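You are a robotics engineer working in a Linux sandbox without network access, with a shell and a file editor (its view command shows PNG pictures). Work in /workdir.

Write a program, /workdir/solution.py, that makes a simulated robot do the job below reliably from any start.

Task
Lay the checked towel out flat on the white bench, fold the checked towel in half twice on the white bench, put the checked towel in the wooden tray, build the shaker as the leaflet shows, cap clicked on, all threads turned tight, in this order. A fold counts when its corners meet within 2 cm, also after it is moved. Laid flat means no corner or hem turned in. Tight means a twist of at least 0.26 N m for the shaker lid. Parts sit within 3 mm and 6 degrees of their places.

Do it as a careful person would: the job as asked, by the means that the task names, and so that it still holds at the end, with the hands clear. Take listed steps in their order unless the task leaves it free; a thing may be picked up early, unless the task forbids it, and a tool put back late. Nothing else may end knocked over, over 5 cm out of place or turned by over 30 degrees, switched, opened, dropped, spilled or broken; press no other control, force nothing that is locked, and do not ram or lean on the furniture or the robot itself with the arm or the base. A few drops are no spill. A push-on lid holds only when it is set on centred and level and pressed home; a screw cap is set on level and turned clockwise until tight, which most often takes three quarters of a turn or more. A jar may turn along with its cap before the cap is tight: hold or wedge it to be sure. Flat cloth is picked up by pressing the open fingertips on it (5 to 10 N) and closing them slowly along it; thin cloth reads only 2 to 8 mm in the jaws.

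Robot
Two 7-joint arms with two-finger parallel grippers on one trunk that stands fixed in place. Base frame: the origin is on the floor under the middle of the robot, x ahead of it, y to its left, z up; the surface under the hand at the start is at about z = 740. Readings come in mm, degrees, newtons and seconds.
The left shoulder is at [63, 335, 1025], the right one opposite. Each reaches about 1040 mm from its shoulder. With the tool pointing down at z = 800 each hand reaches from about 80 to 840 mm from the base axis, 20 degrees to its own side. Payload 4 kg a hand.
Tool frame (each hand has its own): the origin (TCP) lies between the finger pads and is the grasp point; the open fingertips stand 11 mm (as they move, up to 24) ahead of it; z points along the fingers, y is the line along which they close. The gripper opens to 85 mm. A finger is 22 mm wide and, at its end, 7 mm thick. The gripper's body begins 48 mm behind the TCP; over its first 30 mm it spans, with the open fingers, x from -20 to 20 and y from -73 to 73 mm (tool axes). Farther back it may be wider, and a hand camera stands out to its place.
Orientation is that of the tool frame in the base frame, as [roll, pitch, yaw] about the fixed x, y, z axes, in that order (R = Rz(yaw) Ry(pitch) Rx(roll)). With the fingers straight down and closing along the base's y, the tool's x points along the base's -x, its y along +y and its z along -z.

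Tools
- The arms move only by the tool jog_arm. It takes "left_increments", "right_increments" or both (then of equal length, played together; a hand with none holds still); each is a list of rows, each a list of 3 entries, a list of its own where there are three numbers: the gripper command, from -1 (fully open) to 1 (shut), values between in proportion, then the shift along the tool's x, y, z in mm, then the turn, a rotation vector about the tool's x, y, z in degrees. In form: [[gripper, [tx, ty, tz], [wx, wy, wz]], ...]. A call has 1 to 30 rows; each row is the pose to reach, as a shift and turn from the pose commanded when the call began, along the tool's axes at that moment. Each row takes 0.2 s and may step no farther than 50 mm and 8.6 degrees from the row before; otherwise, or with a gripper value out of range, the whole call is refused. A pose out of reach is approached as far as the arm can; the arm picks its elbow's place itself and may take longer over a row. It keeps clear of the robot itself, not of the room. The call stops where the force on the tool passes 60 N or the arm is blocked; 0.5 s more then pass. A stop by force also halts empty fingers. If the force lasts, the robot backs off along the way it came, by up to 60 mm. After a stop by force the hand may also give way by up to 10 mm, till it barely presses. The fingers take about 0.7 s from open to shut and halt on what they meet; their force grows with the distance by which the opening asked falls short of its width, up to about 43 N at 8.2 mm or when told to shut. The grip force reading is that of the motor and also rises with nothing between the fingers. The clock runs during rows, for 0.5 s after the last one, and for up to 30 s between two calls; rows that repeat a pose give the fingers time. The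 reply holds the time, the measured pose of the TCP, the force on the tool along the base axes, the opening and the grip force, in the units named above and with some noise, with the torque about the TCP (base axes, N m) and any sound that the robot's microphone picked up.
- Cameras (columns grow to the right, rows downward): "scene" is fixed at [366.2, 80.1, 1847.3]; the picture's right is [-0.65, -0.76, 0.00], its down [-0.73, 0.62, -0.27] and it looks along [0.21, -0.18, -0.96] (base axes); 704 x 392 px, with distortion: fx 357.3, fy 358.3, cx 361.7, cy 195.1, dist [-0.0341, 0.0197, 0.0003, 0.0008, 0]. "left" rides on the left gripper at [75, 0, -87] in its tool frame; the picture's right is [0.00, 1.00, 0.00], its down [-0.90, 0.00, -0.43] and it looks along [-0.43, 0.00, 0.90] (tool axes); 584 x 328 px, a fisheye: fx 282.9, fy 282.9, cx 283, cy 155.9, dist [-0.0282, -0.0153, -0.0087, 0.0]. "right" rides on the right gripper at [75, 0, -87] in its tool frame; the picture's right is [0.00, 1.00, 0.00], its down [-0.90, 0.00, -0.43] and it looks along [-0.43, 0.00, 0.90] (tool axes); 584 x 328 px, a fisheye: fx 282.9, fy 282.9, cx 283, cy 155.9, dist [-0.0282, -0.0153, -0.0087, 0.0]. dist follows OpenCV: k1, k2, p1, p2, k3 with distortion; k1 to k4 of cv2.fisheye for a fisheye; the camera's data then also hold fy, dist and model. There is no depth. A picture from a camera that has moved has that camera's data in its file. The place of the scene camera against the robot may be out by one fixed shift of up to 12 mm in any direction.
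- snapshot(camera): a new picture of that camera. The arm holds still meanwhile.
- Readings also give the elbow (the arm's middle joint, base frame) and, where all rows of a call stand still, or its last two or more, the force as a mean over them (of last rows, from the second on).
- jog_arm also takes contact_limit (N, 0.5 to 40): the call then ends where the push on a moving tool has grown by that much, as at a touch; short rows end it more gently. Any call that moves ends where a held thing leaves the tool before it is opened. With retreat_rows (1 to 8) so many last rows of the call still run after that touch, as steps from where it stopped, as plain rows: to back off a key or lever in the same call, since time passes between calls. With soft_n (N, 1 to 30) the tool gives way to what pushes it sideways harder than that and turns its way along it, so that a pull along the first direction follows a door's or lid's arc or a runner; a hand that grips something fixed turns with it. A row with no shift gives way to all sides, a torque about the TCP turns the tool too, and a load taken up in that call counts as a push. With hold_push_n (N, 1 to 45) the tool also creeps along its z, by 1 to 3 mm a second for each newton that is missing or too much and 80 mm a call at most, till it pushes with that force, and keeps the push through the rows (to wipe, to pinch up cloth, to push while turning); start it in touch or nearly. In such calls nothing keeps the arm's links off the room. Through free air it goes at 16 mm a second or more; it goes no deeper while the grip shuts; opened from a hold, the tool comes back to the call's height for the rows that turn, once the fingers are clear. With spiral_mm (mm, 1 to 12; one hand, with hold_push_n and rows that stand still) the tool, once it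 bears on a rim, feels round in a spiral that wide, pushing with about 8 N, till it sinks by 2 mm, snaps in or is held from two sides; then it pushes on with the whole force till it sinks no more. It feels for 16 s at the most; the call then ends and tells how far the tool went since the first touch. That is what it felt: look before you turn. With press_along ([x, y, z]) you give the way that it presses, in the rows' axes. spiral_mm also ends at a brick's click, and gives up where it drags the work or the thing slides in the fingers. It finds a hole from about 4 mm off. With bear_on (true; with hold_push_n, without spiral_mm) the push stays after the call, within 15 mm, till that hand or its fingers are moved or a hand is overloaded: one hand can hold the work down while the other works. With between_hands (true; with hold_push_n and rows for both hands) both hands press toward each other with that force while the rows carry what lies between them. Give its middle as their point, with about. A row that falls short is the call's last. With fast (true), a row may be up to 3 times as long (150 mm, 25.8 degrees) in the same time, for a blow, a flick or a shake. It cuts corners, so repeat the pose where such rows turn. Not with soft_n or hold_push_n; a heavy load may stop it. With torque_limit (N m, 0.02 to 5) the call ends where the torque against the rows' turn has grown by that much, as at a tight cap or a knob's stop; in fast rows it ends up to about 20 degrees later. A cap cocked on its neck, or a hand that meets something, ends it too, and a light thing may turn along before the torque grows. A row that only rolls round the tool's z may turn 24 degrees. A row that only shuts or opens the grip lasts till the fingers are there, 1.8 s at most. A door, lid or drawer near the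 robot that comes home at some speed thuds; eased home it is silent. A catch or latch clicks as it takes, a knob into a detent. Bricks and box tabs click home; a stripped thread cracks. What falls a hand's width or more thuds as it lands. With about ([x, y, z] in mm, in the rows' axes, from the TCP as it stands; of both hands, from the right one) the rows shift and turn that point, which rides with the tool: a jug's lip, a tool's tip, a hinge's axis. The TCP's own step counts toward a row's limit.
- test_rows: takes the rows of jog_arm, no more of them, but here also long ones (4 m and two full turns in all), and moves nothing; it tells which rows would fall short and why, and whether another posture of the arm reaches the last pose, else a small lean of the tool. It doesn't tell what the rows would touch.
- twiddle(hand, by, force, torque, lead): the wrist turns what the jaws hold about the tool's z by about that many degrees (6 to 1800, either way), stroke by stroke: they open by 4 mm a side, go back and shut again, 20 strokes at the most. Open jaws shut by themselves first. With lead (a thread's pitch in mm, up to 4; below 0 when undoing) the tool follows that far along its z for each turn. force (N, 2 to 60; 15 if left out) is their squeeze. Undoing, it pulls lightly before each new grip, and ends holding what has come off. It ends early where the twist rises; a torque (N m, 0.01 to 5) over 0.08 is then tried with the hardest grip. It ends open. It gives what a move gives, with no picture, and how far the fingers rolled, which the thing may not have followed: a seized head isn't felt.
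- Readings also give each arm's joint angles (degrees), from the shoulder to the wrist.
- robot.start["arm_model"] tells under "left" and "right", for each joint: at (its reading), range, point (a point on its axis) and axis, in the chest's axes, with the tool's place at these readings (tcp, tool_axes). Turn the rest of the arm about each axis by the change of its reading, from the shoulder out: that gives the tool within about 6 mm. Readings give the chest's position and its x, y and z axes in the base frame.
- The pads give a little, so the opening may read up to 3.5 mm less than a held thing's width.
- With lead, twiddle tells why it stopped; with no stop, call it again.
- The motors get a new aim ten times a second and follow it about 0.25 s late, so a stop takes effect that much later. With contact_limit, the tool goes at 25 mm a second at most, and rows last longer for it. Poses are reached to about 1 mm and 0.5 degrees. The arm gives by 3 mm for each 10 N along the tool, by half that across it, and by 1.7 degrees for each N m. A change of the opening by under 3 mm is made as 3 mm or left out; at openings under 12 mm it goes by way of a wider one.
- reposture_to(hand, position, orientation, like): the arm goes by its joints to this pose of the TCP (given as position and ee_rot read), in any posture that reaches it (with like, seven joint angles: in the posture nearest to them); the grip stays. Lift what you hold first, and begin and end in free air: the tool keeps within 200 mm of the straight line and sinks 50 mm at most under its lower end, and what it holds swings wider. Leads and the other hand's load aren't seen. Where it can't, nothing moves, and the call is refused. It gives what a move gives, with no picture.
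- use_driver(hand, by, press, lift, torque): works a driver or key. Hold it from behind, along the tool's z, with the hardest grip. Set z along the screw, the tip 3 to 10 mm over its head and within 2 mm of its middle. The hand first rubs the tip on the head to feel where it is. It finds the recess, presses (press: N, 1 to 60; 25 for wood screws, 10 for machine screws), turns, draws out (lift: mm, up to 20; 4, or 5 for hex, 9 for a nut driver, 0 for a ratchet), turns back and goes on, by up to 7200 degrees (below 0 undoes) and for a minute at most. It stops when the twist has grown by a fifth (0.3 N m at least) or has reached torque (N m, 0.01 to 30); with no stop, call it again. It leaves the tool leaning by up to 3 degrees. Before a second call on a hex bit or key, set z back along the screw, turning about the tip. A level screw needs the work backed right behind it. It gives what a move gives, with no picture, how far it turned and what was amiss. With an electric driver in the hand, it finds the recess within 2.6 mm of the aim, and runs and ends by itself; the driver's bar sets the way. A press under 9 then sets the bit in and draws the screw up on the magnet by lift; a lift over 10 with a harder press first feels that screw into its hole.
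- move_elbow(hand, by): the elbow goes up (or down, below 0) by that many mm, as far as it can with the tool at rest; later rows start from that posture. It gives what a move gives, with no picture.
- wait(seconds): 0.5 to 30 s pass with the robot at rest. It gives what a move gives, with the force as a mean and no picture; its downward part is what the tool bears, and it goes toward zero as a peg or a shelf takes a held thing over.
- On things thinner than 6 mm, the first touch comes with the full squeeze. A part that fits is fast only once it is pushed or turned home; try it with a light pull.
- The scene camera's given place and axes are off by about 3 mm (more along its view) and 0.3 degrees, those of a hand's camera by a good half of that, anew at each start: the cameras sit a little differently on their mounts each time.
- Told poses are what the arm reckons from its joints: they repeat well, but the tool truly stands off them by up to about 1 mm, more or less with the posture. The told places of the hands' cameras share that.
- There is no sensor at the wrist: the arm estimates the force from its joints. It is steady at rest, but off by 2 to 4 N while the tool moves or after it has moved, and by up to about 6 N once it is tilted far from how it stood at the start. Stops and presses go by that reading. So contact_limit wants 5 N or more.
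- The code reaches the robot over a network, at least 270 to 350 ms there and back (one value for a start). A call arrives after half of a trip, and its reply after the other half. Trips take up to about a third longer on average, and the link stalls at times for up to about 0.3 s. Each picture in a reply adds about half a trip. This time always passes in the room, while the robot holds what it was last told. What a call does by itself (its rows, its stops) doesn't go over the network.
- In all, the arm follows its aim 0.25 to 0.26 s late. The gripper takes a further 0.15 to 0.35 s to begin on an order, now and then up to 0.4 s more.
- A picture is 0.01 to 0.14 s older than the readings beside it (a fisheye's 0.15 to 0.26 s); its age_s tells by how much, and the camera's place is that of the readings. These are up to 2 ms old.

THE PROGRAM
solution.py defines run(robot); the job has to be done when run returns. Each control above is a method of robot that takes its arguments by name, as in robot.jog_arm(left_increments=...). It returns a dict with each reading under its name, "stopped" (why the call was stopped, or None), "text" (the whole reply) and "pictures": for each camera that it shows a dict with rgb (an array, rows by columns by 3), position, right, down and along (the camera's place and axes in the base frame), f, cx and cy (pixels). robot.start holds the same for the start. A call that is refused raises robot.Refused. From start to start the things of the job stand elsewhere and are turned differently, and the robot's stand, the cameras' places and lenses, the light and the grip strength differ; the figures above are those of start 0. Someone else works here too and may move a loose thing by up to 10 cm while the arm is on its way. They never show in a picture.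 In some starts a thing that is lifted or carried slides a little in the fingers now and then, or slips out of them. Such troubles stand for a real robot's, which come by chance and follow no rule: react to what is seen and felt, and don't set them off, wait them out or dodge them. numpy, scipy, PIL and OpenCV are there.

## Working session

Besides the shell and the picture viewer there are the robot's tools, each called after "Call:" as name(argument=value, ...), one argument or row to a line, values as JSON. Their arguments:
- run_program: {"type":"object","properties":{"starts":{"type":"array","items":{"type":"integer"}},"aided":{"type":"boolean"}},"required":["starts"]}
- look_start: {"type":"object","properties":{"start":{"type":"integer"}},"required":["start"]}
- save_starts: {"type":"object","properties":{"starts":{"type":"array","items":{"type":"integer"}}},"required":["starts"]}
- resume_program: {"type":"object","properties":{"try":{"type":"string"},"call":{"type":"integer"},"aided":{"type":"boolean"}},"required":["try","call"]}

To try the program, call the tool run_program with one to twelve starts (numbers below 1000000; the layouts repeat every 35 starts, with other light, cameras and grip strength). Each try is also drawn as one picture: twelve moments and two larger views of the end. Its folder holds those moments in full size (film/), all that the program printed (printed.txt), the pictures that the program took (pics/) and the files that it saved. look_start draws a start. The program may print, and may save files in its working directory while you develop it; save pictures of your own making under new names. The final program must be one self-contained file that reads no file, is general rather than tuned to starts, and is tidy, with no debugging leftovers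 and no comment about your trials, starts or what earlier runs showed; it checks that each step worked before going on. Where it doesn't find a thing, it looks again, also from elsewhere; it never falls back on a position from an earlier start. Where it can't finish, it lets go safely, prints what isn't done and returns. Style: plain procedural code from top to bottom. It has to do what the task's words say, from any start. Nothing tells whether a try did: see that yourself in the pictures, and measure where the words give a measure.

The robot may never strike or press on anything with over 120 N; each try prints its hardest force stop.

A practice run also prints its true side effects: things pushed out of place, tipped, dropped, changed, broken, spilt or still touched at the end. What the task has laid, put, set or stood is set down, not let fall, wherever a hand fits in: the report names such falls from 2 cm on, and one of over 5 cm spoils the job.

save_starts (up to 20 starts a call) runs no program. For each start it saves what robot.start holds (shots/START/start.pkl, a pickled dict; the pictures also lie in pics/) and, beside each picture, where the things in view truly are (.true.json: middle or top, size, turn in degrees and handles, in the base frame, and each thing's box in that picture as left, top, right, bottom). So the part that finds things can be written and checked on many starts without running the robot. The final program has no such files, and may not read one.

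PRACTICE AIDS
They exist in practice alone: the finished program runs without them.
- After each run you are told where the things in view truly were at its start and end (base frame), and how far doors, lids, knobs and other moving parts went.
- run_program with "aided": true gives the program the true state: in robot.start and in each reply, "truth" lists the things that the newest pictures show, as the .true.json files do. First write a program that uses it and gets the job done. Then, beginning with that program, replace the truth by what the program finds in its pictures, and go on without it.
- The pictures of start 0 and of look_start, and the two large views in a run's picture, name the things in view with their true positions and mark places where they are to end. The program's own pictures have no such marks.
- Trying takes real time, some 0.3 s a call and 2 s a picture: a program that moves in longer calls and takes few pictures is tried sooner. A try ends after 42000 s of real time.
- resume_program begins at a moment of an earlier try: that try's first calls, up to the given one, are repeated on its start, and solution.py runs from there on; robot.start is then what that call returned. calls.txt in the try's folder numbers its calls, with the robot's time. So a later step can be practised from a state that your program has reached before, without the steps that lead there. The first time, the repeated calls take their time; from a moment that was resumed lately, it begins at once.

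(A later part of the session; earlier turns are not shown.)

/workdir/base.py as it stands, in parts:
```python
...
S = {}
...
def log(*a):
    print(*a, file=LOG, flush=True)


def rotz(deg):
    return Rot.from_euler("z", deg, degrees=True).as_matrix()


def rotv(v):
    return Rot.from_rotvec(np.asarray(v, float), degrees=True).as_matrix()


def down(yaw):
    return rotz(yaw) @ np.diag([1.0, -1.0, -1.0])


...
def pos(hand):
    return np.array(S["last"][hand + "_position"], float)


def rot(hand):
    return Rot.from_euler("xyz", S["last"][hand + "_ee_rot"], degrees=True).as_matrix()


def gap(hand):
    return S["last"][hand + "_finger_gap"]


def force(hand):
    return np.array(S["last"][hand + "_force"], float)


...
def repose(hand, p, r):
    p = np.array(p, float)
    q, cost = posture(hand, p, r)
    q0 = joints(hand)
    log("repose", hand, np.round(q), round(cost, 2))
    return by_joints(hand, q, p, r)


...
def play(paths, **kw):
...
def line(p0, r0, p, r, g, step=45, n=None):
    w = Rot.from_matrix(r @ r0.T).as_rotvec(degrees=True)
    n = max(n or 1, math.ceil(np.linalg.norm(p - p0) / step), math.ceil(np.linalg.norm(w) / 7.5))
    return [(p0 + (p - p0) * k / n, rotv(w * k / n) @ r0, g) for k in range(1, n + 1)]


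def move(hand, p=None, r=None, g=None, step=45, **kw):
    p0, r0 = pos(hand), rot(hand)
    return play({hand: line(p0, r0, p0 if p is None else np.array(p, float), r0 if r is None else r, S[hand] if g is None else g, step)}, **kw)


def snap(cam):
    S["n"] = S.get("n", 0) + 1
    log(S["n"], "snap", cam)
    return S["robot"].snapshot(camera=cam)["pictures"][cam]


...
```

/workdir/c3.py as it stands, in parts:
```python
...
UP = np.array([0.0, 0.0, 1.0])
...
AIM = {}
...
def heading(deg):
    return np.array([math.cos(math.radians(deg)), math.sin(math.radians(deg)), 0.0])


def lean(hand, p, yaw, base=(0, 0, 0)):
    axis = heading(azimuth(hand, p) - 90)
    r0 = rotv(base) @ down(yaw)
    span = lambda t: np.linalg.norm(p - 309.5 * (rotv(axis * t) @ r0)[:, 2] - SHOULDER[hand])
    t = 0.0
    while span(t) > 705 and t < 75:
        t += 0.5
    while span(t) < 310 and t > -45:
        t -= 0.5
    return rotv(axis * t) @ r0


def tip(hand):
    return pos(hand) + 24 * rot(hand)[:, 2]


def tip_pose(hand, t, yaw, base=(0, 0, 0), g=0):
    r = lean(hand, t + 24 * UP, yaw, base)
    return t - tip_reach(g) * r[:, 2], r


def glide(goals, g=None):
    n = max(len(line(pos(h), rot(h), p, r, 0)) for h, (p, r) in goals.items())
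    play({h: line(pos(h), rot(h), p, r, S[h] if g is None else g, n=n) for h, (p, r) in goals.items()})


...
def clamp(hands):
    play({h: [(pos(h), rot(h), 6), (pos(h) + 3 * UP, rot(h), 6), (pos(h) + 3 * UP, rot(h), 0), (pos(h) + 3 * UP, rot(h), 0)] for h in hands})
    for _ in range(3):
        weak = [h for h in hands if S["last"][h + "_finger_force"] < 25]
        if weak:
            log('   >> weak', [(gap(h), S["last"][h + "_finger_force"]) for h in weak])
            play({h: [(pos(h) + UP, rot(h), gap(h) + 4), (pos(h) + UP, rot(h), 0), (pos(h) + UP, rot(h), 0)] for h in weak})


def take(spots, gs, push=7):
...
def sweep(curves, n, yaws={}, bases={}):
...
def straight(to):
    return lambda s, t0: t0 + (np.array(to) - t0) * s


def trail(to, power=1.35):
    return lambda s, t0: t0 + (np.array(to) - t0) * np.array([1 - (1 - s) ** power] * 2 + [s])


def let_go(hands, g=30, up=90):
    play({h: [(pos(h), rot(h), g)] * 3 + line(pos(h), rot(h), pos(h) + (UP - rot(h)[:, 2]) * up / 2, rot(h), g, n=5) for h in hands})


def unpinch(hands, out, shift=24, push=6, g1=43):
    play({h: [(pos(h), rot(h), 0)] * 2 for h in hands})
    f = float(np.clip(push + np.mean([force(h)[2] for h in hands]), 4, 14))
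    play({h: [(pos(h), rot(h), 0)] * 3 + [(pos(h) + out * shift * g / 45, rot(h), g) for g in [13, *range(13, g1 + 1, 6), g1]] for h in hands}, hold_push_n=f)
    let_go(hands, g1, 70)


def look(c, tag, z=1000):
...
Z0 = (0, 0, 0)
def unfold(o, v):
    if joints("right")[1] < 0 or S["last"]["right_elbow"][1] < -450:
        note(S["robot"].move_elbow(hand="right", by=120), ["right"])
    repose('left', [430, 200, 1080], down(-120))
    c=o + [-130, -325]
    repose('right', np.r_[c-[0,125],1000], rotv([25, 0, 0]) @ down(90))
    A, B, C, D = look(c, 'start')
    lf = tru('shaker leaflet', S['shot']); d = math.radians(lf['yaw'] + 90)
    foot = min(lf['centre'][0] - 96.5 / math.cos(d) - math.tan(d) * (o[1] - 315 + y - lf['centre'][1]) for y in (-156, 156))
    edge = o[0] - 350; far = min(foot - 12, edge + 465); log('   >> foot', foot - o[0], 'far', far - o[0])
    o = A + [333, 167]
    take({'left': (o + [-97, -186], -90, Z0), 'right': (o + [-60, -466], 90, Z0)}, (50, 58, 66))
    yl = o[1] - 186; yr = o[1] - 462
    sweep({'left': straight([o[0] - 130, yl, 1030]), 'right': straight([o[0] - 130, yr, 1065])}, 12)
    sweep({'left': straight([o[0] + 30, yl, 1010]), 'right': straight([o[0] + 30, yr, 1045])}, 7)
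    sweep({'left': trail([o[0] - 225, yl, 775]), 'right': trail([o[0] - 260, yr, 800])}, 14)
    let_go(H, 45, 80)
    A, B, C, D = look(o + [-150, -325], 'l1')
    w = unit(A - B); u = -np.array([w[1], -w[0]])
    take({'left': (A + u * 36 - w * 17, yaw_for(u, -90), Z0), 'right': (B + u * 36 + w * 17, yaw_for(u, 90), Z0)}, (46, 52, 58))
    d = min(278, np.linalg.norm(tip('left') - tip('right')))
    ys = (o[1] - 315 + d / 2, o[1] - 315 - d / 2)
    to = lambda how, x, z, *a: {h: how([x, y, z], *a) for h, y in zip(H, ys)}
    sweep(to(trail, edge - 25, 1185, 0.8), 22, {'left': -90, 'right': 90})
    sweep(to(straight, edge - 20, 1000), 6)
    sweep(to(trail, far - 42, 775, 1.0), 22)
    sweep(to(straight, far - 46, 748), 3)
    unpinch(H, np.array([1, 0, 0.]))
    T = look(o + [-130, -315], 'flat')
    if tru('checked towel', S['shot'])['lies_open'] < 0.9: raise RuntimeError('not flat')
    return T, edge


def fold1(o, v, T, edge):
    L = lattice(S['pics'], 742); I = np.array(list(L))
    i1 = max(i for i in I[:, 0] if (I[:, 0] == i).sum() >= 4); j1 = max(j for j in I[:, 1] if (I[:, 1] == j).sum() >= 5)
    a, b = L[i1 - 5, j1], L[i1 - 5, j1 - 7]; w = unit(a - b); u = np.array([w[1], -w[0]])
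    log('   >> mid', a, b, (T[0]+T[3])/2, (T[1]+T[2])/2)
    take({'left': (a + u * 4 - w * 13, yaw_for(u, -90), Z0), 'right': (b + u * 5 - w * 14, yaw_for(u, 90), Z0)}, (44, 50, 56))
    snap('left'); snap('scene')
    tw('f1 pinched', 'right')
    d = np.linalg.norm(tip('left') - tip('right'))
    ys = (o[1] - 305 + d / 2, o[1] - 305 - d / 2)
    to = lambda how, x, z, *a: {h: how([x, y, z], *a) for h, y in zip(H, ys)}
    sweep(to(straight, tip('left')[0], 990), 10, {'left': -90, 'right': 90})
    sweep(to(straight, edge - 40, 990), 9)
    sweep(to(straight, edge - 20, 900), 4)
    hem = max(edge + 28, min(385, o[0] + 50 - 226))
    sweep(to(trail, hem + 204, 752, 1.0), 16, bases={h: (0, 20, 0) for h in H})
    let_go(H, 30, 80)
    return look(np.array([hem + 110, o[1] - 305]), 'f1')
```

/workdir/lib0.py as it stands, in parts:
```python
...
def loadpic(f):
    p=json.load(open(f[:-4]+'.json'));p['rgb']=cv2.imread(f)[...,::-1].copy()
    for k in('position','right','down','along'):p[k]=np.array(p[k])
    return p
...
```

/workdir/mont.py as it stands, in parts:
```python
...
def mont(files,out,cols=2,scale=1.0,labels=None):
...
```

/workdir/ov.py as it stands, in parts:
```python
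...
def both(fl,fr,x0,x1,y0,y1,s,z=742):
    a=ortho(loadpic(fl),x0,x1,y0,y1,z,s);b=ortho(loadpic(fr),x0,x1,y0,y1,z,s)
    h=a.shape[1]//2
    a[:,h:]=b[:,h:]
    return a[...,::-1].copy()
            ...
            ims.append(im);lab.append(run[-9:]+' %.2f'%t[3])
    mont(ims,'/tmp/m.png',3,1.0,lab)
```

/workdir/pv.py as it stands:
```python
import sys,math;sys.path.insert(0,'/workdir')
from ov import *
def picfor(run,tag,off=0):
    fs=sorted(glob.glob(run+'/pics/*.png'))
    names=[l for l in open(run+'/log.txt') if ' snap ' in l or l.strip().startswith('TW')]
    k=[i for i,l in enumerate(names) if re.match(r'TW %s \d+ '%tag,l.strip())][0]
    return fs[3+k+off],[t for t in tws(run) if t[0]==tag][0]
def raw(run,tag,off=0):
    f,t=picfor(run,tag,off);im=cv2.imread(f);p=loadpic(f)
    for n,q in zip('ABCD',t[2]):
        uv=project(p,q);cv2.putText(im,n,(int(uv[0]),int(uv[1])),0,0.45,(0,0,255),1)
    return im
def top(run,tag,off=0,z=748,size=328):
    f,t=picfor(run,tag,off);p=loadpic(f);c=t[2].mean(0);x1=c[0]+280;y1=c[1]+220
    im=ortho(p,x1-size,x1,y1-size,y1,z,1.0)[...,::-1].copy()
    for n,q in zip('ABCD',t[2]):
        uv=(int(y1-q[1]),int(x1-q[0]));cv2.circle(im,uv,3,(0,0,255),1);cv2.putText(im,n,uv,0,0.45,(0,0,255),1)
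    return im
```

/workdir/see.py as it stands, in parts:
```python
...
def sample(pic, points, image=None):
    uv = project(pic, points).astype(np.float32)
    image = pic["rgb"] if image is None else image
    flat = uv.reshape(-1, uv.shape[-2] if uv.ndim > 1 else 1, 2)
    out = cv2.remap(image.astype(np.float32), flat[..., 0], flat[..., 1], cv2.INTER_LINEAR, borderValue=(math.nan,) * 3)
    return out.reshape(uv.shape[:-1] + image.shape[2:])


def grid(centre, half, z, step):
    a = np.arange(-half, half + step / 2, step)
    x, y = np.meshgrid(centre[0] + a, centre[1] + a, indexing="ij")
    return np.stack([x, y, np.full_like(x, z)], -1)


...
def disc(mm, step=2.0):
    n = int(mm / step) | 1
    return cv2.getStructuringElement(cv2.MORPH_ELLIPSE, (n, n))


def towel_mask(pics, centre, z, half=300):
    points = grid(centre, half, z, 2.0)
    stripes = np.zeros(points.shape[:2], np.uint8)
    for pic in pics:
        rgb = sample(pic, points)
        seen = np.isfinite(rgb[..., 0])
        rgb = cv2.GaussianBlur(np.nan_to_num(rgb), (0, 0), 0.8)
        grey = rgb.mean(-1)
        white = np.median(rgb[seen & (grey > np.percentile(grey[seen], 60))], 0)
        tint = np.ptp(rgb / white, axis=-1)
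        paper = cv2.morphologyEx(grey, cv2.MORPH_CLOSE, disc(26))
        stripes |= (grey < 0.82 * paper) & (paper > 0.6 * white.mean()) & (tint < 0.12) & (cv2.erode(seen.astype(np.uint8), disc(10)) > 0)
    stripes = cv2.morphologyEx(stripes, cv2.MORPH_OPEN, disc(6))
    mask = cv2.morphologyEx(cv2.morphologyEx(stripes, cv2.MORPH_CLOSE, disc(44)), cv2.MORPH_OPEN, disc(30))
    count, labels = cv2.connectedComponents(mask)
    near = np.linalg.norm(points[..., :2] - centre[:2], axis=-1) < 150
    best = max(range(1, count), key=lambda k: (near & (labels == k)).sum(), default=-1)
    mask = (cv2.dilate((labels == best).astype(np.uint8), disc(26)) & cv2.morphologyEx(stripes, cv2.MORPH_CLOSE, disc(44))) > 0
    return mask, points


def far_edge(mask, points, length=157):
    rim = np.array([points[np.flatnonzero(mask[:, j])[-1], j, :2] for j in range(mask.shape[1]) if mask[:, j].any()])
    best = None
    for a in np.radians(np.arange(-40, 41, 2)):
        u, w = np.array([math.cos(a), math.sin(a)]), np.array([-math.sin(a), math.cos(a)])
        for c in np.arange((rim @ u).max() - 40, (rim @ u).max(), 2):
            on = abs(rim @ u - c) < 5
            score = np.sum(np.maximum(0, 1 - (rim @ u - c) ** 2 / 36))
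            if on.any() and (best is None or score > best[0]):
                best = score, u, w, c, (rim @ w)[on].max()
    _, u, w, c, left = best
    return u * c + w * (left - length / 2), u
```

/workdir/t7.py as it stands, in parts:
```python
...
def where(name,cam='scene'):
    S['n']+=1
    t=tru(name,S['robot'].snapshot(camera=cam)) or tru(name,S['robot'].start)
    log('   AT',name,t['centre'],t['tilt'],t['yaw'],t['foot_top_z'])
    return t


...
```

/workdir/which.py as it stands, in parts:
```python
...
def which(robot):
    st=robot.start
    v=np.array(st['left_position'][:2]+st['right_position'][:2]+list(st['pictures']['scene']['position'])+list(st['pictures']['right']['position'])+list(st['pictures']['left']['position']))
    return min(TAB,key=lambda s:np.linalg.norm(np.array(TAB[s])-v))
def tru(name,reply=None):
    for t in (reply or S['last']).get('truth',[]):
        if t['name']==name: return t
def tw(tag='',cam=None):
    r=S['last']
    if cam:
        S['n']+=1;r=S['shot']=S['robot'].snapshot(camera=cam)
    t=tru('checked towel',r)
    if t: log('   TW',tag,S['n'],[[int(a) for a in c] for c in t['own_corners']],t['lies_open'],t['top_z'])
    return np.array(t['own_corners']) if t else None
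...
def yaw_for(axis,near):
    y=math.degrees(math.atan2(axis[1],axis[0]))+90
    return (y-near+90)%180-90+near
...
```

```bash
cd /workdir && python - <<'E'
from pv import *
ims=[];lab=[]
for run in ('020_start2','020_start0','020_start12','020_start9'):
    r='runs/'+run
    f,t=picfor(r,'l1');fl,_=picfor(r,'l1',-1)
    c=t[2].mean(0);x1=c[0]+200;y1=c[1]+250
    im=both(fl,f,x1-440,x1,y1-480,y1,1.0)
    for n,q in zip('ABCD',t[2]):
        uv=(int(y1-q[1]),int(x1-q[0]));cv2.circle(im,uv,3,(0,0,255),1);cv2.putText(im,n,uv,0,0.45,(0,0,255),1)
    ims.append(im);lab.append(run)
for run in ('020_start12','020_start9'):
    r='runs/'+run
    f,t=picfor(r,'flat');fl,_=picfor(r,'flat',-1)
    c=t[2].mean(0);x1=c[0]+260;y1=c[1]+280
    im=both(fl,f,x1-520,x1,y1-560,y1,1.17)
    for n,q in zip('ABCD',t[2]):
        uv=(int((y1-q[1])/1.17),int((x1-q[0])/1.17));cv2.circle(im,uv,3,(0,0,255),1);cv2.putText(im,n,uv,0,0.45,(0,0,255),1)
    ims.append(im);lab.append(run+' flat')
mont(ims,'/tmp/m.png',3,1.0,lab)
E
grep -h "TW flat" runs/020_*/log.txt; sed -n 24,48p runs/020_start2/log.txt | grep -v " r \[" | cut -c1-150
```

```text
   TW flat 30 [[781, 50, 741], [771, -246, 741], [338, -269, 741], [338, 47, 741]] 1.0 754.0
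   TW flat 30 [[803, 50, 741], [787, -245, 741], [364, -264, 730], [365, 50, 730]] 0.99 755.0
   TW flat 30 [[710, -55, 741], [726, -361, 741], [273, -371, 741], [273, -55, 741]] 0.99 757.0
   TW flat 30 [[734, 49, 741], [711, -245, 741], [319, -268, 706], [327, 45, 704]] 0.92 757.0
   TW flat 30 [[762, -2, 741], [722, -296, 741], [315, -314, 733], [317, -1, 736]] 0.98 759.0
   TW flat 30 [[659, -1, 741], [659, -311, 742], [212, -319, 729], [209, -7, 736]] 0.99 750.0
   TW flat 31 [[713, -5, 741], [693, -294, 741], [264, -318, 730], [264, -3, 730]] 1.0 750.0
   TW flat 31 [[834, 94, 741], [837, -205, 741], [398, -225, 741], [393, 90, 741]] 0.98 762.0
   TW flat 37 [[831, -4, 741], [816, -296, 741], [383, -315, 741], [389, 1, 741]] 1.0 755.0
   TW flat 31 [[759, 49, 741], [742, -246, 741], [325, -267, 741], [326, 49, 741]] 0.97 759.0
   TW flat 32 [[694, -49, 741], [695, -361, 741], [260, -368, 727], [273, -61, 721]] 0.95 756.0
13 t 45.2 w339 l [504.6, -77.1, 879.0] [-180.0, 0.2, -90.0] F [-1.5, 0.5, -0.5] M [-0.08, -0.35, 0.05] gap 44.8 0.0 q [45, 48, 6, 64, -5, 68, 51] el [
14 t 47.3 w344 l [580.8, -89.2, 1000.5] [-180.0, -25.4, -90.0] F [-1.1, -1.0, 0.9] M [0.07, -0.12, 0.01] gap 84.7 0.0 q [27, 43, -4, 57, -21, 68, 66] 
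15 snap left
   TW l1 16 [[691, -41, 741], [702, -352, 744], [516, -419, 760], [528, -194, 741]] 0.59 764.0
17 t 50.3 w355 l [654.2, -58.0, 823.1] [-177.6, -1.5, -88.1] F [-0.7, 0.9, -0.4] M [-0.13, -0.11, 0.02] gap 46.0 0.0 q [35, 66, 7, 35, -7, 76, 57] el 
18 t 52.3 w362 l [655.1, -59.1, 769.0] [-178.0, -1.2, -87.6] F [-1.0, 0.0, -0.1] M [-0.03, -0.12, 0.18] gap 46.0 0.0 q [35, 70, 7, 36, -7, 72, 57] el 
19 t 57.5 w407 l [655.1, -60.9, 766.0] [-178.3, -1.7, -87.9] F [-2.2, 0.5, 7.1] M [0.01, 0.02, -0.02] gap 12.7 1.0 q [35, 71, 6, 35, -7, 72, 57] el [3
20 t 59.9 w438 l [655.1, -61.0, 765.5] [-178.3, -1.6, -88.0] F [-0.9, -0.6, 3.1] M [0.0, -0.01, 0.07] gap 0.0 22.4 q [35, 71, 7, 35, -7, 72, 57] el [3
   >> weak [(0.0, 22.4)]
21 t 61.9 w463 l [655.4, -59.9, 765.6] [-178.3, -1.7, -88.0] F [-0.8, -1.0, 2.7] M [0.14, 0.06, 0.02] gap 0.0 27.2 q [35, 71, 6, 36, -7, 71, 57] el [3
   NIP 46 [('left', 0.0, 27.2), ('right', 2.5, 32.6)]
22 t 63.9 w488 l [655.0, -59.0, 764.3] [-178.1, -1.3, -88.0] F [1.1, 0.3, 0.5] M [-0.03, 0.1, -0.05] gap 46.0 0.3 q [35, 71, 7, 36, -7, 71, 57] el [38
23 t 65.8 w513 l [655.7, -59.9, 768.1] [-178.8, -1.3, -88.0] F [0.7, 0.6, -1.0] M [-0.22, 0.11, -0.16] gap 52.1 0.1 q [34, 71, 6, 34, -7, 73, 57] el [
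24 t 69.4 w554 l [655.9, -61.1, 765.7] [-178.7, -1.4, -88.0] F [-1.2, 0.0, 5.9] M [-0.01, 0.08, -0.06] gap 12.0 0.5 q [35, 72, 6, 34, -7, 73, 57] el [
25 t 71.8 w581 l [655.8, -60.7, 765.2] [-178.3, -1.2, -88.1] F [-0.1, -0.3, 1.6] M [-0.08, 0.07, -0.02] gap 0.0 26.5 q [35, 71, 6, 35, -6, 72, 57] el 
   NIP 52 [('left', 0.0, 26.5)]
26 t 73.8 w608 l [655.4, -59.6, 763.8] [-178.4, -1.1, -87.6] F [1.0, 0.5, -1.4] M [-0.11, 0.11, 0.01] gap 51.7 0.0 q [35, 71, 7, 35, -6, 72, 57] el [3
27 t 75.7 w634 l [656.0, -58.8, 766.6] [-178.4, -1.1, -88.1] F [0.4, 0.5, -1.0] M [-0.17, -0.08, -0.13] gap 57.6 0.1 q [35, 71, 6, 35, -6, 72, 57] el 
```

View /tmp/m.png

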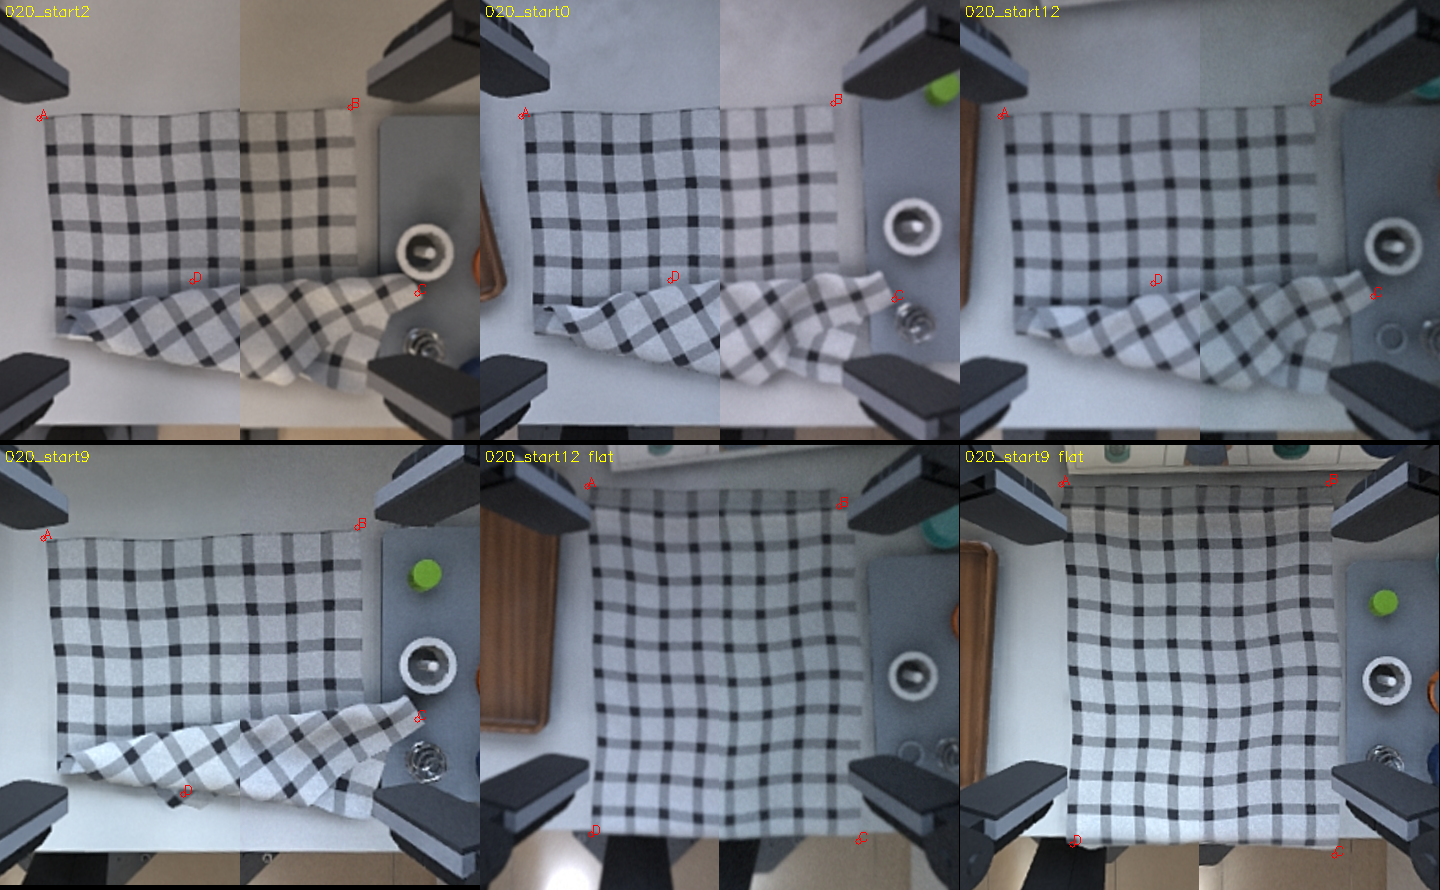

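```bash
cd /workdir
python - <<'E'
s=open('see.py').read()
old=s[s.index("def towel_mask"):s.index("    stripes = cv2.morphologyEx(stripes, cv2.MORPH_OPEN")]
new='''def towel_mask(pics, centre, z, half=300):
    points = grid(centre, half, z, 2.0)
    stripes = np.zeros(points.shape[:2], np.uint8)
    nearest = np.full(points.shape[:2], 1e9)
    for pic in pics:
        rgb = sample(pic, points)
        seen = np.isfinite(rgb[..., 0])
        rgb = cv2.GaussianBlur(np.nan_to_num(rgb), (0, 0), 0.8)
        grey = rgb.mean(-1)
        white = np.median(rgb[seen & (grey > np.percentile(grey[seen], 60))], 0)
        tint = np.ptp(rgb / white, axis=-1)
        paper = cv2.morphologyEx(grey, cv2.MORPH_CLOSE, disc(26))
        away = np.where(cv2.erode(seen.astype(np.uint8), disc(10)) > 0, np.linalg.norm(points - pic["position"], axis=-1), 1e9)
        stripes[away < nearest] = ((grey < 0.82 * paper) & (paper > 0.6 * white.mean()) & (tint < 0.12))[away < nearest]
        nearest = np.minimum(nearest, away)
'''
s=s.replace(old,new)
s=s.replace("best = score, u, w, c, (rim @ w)[on].max()","best = score, u, w, c").replace('''    _, u, w, c, left = best
    return u * c + w * (left - length / 2), u''','''    _, u, w, c = best
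    band = points[mask & (abs(points[..., :2] @ u - c + 35) < 30)][:, :2] @ w
    return u * c + w * (band.max() + band.min()) / 2, u, np.ptp(band)''').replace("def far_edge(mask, points, length=157)","def far_edge(mask, points)")
open('see.py','w').write(s)
s=open('c3.py').read()
s=s.replace("while span(t) > 705","while span(t) > 720")
s=s.replace("""        weak = [h for h in hands if S["last"][h + "_finger_force"] < 25]""","""        weak = [h for h in hands if S["last"][h + "_finger_force"] < 19]""")
s=s.replace("""    take({'left': (A + u * 36 - w * 17, yaw_for(u, -90), Z0), 'right': (B + u * 36 + w * 17, yaw_for(u, 90), Z0)}, (46, 52, 58))""",
"""    i, g = v['hem']
    take({'left': (A + u * i - w * 12, yaw_for(u, -90), Z0), 'right': (B + u * i + w * 12, yaw_for(u, 90), Z0)}, (g, g + 6, g + 12))
    tw('l2 pinched', 'right')""")
s=s.replace("d = min(278, np.linalg.norm(tip('left') - tip('right')))","d = min(288, np.linalg.norm(tip('left') - tip('right')))")
s=s.replace("""    sweep(to(trail, far - 42, 775, 1.0), 22)
    sweep(to(straight, far - 46, 748), 3)
    unpinch(H, np.array([1, 0, 0.]))""","""    sweep(to(trail, far - i - 12, 765, 1.0), 22)
    sweep(to(straight, far - i - 12, 748), 2)
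    if v['un']:
        unpinch(H, np.array([1, 0, 0.]), v['un'])
    else:
        play({h: [(pos(h), rot(h), 14)] * 2 + line(pos(h), rot(h), pos(h) + [22, 0, 0], rot(h), 14, n=4) + line(pos(h) + [22, 0, 0], rot(h), pos(h) + [5, 0, 70], rot(h), 30, n=4) for h in H})""")
s=s.replace("far = min(foot - 12, edge + 465)","far = min(foot - 6, edge + 465)")
s=s.replace("hem = max(edge + 28, min(385, o[0] + 50 - 226))","hem = edge + 35")
s=s.replace("    snap('left'); snap('scene')\n    tw('f1 pinched', 'right')\n","")
s=s.replace("return look(np.array([hem + 110, o[1] - 305]), 'f1')","return look(np.array([hem + 170, o[1] - 305]), 'f1')")
s=s.replace("o[1] - 305","o[1] - 315")
open('c3.py','w').write(s)
E
cat > t16.py <<'E'
def scoop(spots, inward, g0, inset, thick, push=6):
    def at(h, g):
        p, yaw, base = spots[h]
        tilt = min(12, math.degrees(math.asin(min(1, thick / (g + 7)))))
        AIM[h] = (yaw, Rot.from_matrix(rotv(np.cross(np.r_[inward, 0], UP) * tilt) @ rotv(base)).as_rotvec(degrees=True))
        return (*tip_pose(h, np.r_[p + inward * (inset - g / 2), 748.0 + np.linalg.norm(base) / 5], *AIM[h], g), g)
    top = {h: at(h, g0) for h in spots}
    for h in spots:
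        if Rot.from_matrix(top[h][1] @ rot(h).T).magnitude() > 0.9:
            repose(h, np.r_[pos(h)[:2], 960], top[h][1])
    glide({h: (p + 60 * UP, r) for h, (p, r, _) in top.items()}, g0)
    play({h: line(pos(h), rot(h), *top[h], n=3) + [top[h]] * 2 for h in spots})
    f = float(np.clip(push + np.mean([force(h)[2] for h in spots]), 4, 14))
    along = [float(a) for a in np.mean([-rot(h)[2] for h in spots], 0)]
    play({h: [top[h]] * 3 + [at(h, g) for g in np.linspace(g0, 13, int((g0 - 13) / 6) + 1)[1:]] for h in spots}, hold_push_n=f, press_along=along)
    clamp(list(spots))
    log('   NIP scoop', [(gap(h), S["last"][h + "_finger_force"]) for h in spots])


def rod():
    c = (S['pics'][0]['position'] + S['pics'][1]['position'])[:2] / 2
    p, u, width = far_edge(*towel_mask(S['pics'], c, 752))
    log('   >> far edge', p, u, width)
    return p, u, np.array([-u[1], u[0]])


def fold2(o, v, edge):
    p, u, w = rod()
    th = 30; sh = v['sh']; yaw = yaw_for(u, 90); base = np.r_[u, 0] * -th
    glide({'left': (pos('left') + [0, 70, 0], rot('left'))})
    scoop({'left': (p + w * (78 - sh), yaw, base), 'right': (p - w * (78 + sh), yaw, base)}, -u, v['in1'] + 26, v['in1'], 3)
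    tw('f2 pinched', 'scene')
    if min(gap('left'), gap('right')) < 0.5: raise RuntimeError('no rod')
    y = o[1] - 290; x = max(400, o[0] - 250); z = 985
    a, b = 78 - sh, 78 + sh
    def pose(t, turn, pitch=0):
        r = rotv([0, pitch, 0]) @ rotz(turn) @ rotv([-th, 0, 0]) @ down(90)
        return np.array(t, float) - 24 * r[:, 2], r, 0
    glide({'left': pose([x, y + 55, z], 0)[:2], 'right': pose([x, y + 55 - a - b + 3, z], 0)[:2]}, 0)
    snap('left'); tw('f2 up', 'scene')
    paths = {'left': [], 'right': []}
    for s in np.arange(1, 29) / 28:
        lt = np.array([x + 11 * s, y + 55 * (1 - s), z])
        paths['left'].append(pose(lt, 0))
        paths['right'].append(pose(lt - [0, a, 0] + rotz(-180 * s) @ [0, -(b - 3) + (2 * sh - 3) * s, 0] - [22 * s, 0, 0], -180 * s))
    play({h: pa[:14] for h, pa in paths.items()}); tw('f2 half', 'scene')
    play({h: pa[14:] for h, pa in paths.items()}); snap('left'); tw('f2 shut', 'scene')
    log('   >> tips', tip('left') - tip('right'))
    def pair(x, z, pitch=0):
        n = rotv([0, pitch, 0]) @ [11, 0, 0]
        return {'left': pose(np.array([x, y, z]) + n, 0, pitch), 'right': pose(np.array([x, y, z]) - n, -180, pitch)}
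    def follow(knots, n):
        k = np.array(knots, float); d = np.r_[0, np.cumsum(np.linalg.norm(np.diff(k[:, :2], axis=0), axis=1))]
        ps = [pair(*[np.interp(s, d, k[:, i]) for i in range(3)]) for s in np.linspace(0, d[-1], n + 1)[1:]]
        play({h: [q[h] for q in ps] for h in H})
    end = min(edge + 50 + 196, 590)
    if v['drag']:
        follow([(x, z, 0), (edge - 35, z, 0), (edge - 15, 915, 0)], 12)
        follow([(edge - 15, 915, 0), (end, 766, 20)], 16)
    else:
        follow([(x, z, 0), (edge + 5, 965, 0)], 7)
        follow([(edge + 5, 965, 0), (edge + 65, 925, 0), (edge + 130, 880, 5), (end, 766, 20)], 18)
    snap('left'); tw('f2 laid', 'scene')
    pl, rl, pr, rr = pos('left'), rot('left'), pos('right'), rot('right')
    play({'left': [(pl, rl, 9)] * 2 + line(pl, rl, pl - rl[:, 2] * 90, rl, 9, n=5)})
    pr2 = pr + [v['fw'], 0, -6]
    play({'right': line(pr, rr, pr2, rr, 0, n=3) + [(pr2, rr, 16)] * 2 + line(pr2, rr, pr2 - rr[:, 2] * 90, rr, 16, n=5)})
    glide({h: (pos(h) + [-30, 70 * s, 100], rot(h)) for h, s in zip(H, (1, -1))})
    move('right', np.r_[o + [-200, -480], 1050])
    look1(np.array([end - 30, y]), 'f2')


def look1(c, tag):
    r = rotv([25, 0, 0]) @ down(90)
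    glide({'left': (np.r_[c - [0, 30], 1000], r)}, 85)
    tw(tag, 'left')
    S['pics'] = [S['shot']['pictures']['left']] * 2


def stow(o, v, edge):
    t = tru('linen tray', S['robot'].start) or tru('linen tray', S['shot'])
    p, u, w = rod()
    for k in range(2):
        scoop({'left': (p, yaw_for(u, 90), Z0)}, -u, v['in2'] + 30 + 10 * k, v['in2'] + 6 * k, 8)
        tw('t pinched', 'left')
        if gap('left') > 3.3: break
        let_go(['left'], 40, 60)
    d = heading(t['yaw'] + 90)[:2]; tc = np.array(t['top'][:2])
    sweep({'left': straight(np.r_[tip('left')[:2] - [40, 0], 1000])}, 10, {'left': 90}, {'left': Z0})
    tw('t up', 'scene')
    sweep({'left': straight(np.r_[tc - d * 215, 985])}, 14, {'left': t['yaw'] + 180})
    sweep({'left': straight(np.r_[tc - d * 160, 935])}, 4)
    sweep({'left': straight(np.r_[tc - d * 90, 915])}, 4)
    sweep({'left': trail(np.r_[tc + d * 92, 764], 1.0)}, 14, bases={'left': np.r_[-d[1], d[0], 0] * 20})
    play({'left': [(pos('left'), rot('left'), 26)] * 3 + line(pos('left'), rot('left'), pos('left') + [10, 0, 50], rot('left'), 26, n=4)})
    move('left', np.r_[tc - [80, 0], 1000], rotv([25, 0, 0]) @ down(90), 85)
    log('   >> tray', t['top'], t['yaw'])
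    tw('stowed', 'left')


def main(robot):
    V = lambda hem, un, sh, in1, drag, fw, in2: dict(hem=hem, un=un, sh=sh, in1=in1, drag=drag, fw=fw, in2=in2)
    v = {0: V((22, 38), 12, 0, 34, 1, 20, 38), 1: V((20, 46), 12, 6, 34, 0, 20, 38), 2: V((24, 42), 12, 0, 28, 0, 20, 32), 9: V((22, 38), 0, 6, 28, 1, 20, 38),
         24: V((20, 46), 0, 0, 34, 0, 10, 44), 20: V((24, 42), 18, 12, 34, 0, 20, 38), 27: V((16, 44), 0, 0, 40, 1, 10, 32), 5: V((16, 44), 12, 6, 34, 0, 20, 44),
         7: V((26, 46), 18, 0, 34, 0, 20, 38), 11: V((22, 38), 18, 6, 40, 1, 20, 38)}[which(robot)]
    o = np.array(tru('white bench')['top'][:2])
    T, edge = unfold(o, v)
    T = fold1(o, v, T, edge)
    fold2(o, v, edge)
    stow(o, v, edge)
E
cat base.py which.py see.py c3.py t16.py > solution.py
cat > /tmp/tv3.py <<'E'
import sys,math;sys.path.insert(0,'/workdir')
from pv import *
exec(open('/workdir/see.py').read())
for s in (0,1,9,24,20,27,5,7,11,12,16):
    r='runs/020_start%d'%s
    f,t=picfor(r,'f1');fl,_=picfor(r,'f1',-1)
    P=[loadpic(fl),loadpic(f)];c=(P[0]['position']+P[1]['position'])[:2]/2
    print(s,[np.round(x,2) for x in far_edge(*towel_mask(P,c,752))],t[2].mean(0))
E
python /tmp/tv3.py; grep -h "linen tray" shots/{0,1,2,9,24,20,27,5,7,11}/pics/000_scene.true.json | wc -l
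```

```text
0 [array([598.52, -98.92]), array([ 1.  , -0.07]), np.float64(322.71)] [381.75 -88.25 744.  ]
1 [array([636.55, -94.52]), array([ 1.  , -0.03]), np.float64(312.86)] [410.   -80.25 748.75]
9 [array([ 608.  , -194.05]), array([1., 0.]), np.float64(316.0)] [ 382.25 -186.5   741.75]
24 [array([ 602.18, -146.02]), array([1.  , 0.03]), np.float64(304.26)] [ 383.75 -134.25  743.25]
20 [array([ 660.12, -149.64]), array([ 1.  , -0.07]), np.float64(305.81)] [ 382.   -138.75  742.5 ]
27 [array([627.35, -45.6 ]), array([1., 0.]), np.float64(322.0)] [405.  -36.5 741.5]
5 [array([ 633.65, -143.25]), array([1., 0.]), np.float64(318.0)] [ 414.75 -148.75  744.25]
7 [array([603.28, -90.96]), array([1.  , 0.03]), np.float64(314.86)] [382.25 -87.5  742.5 ]
11 [array([ 607.2 , -201.25]), array([1., 0.]), np.float64(298.0)] [ 387.75 -184.5   742.25]
12 [array([604.5 , -92.35]), array([1., 0.]), np.float64(314.0)] [382.75 -85.5  743.5 ]
16 [array([ 600.75, -148.7 ]), array([1., 0.]), np.float64(302.0)] [ 382.25 -141.75  752.5 ]
10
```

```bash
cd /workdir && python - <<'E'
s=open('t16.py').read()
s=s.replace("    p, u, w = rod()\n    th = 30","    p, u, w = rod()\n    p = np.array([p[0], o[1] - 315]); u, w = np.eye(2)\n    th = 30")
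open('t16.py','w').write(s)
E
cat base.py which.py see.py c3.py t16.py > solution.py; python -m pyflakes solution.py 2>/dev/null | head
```

```text
(no output)
```

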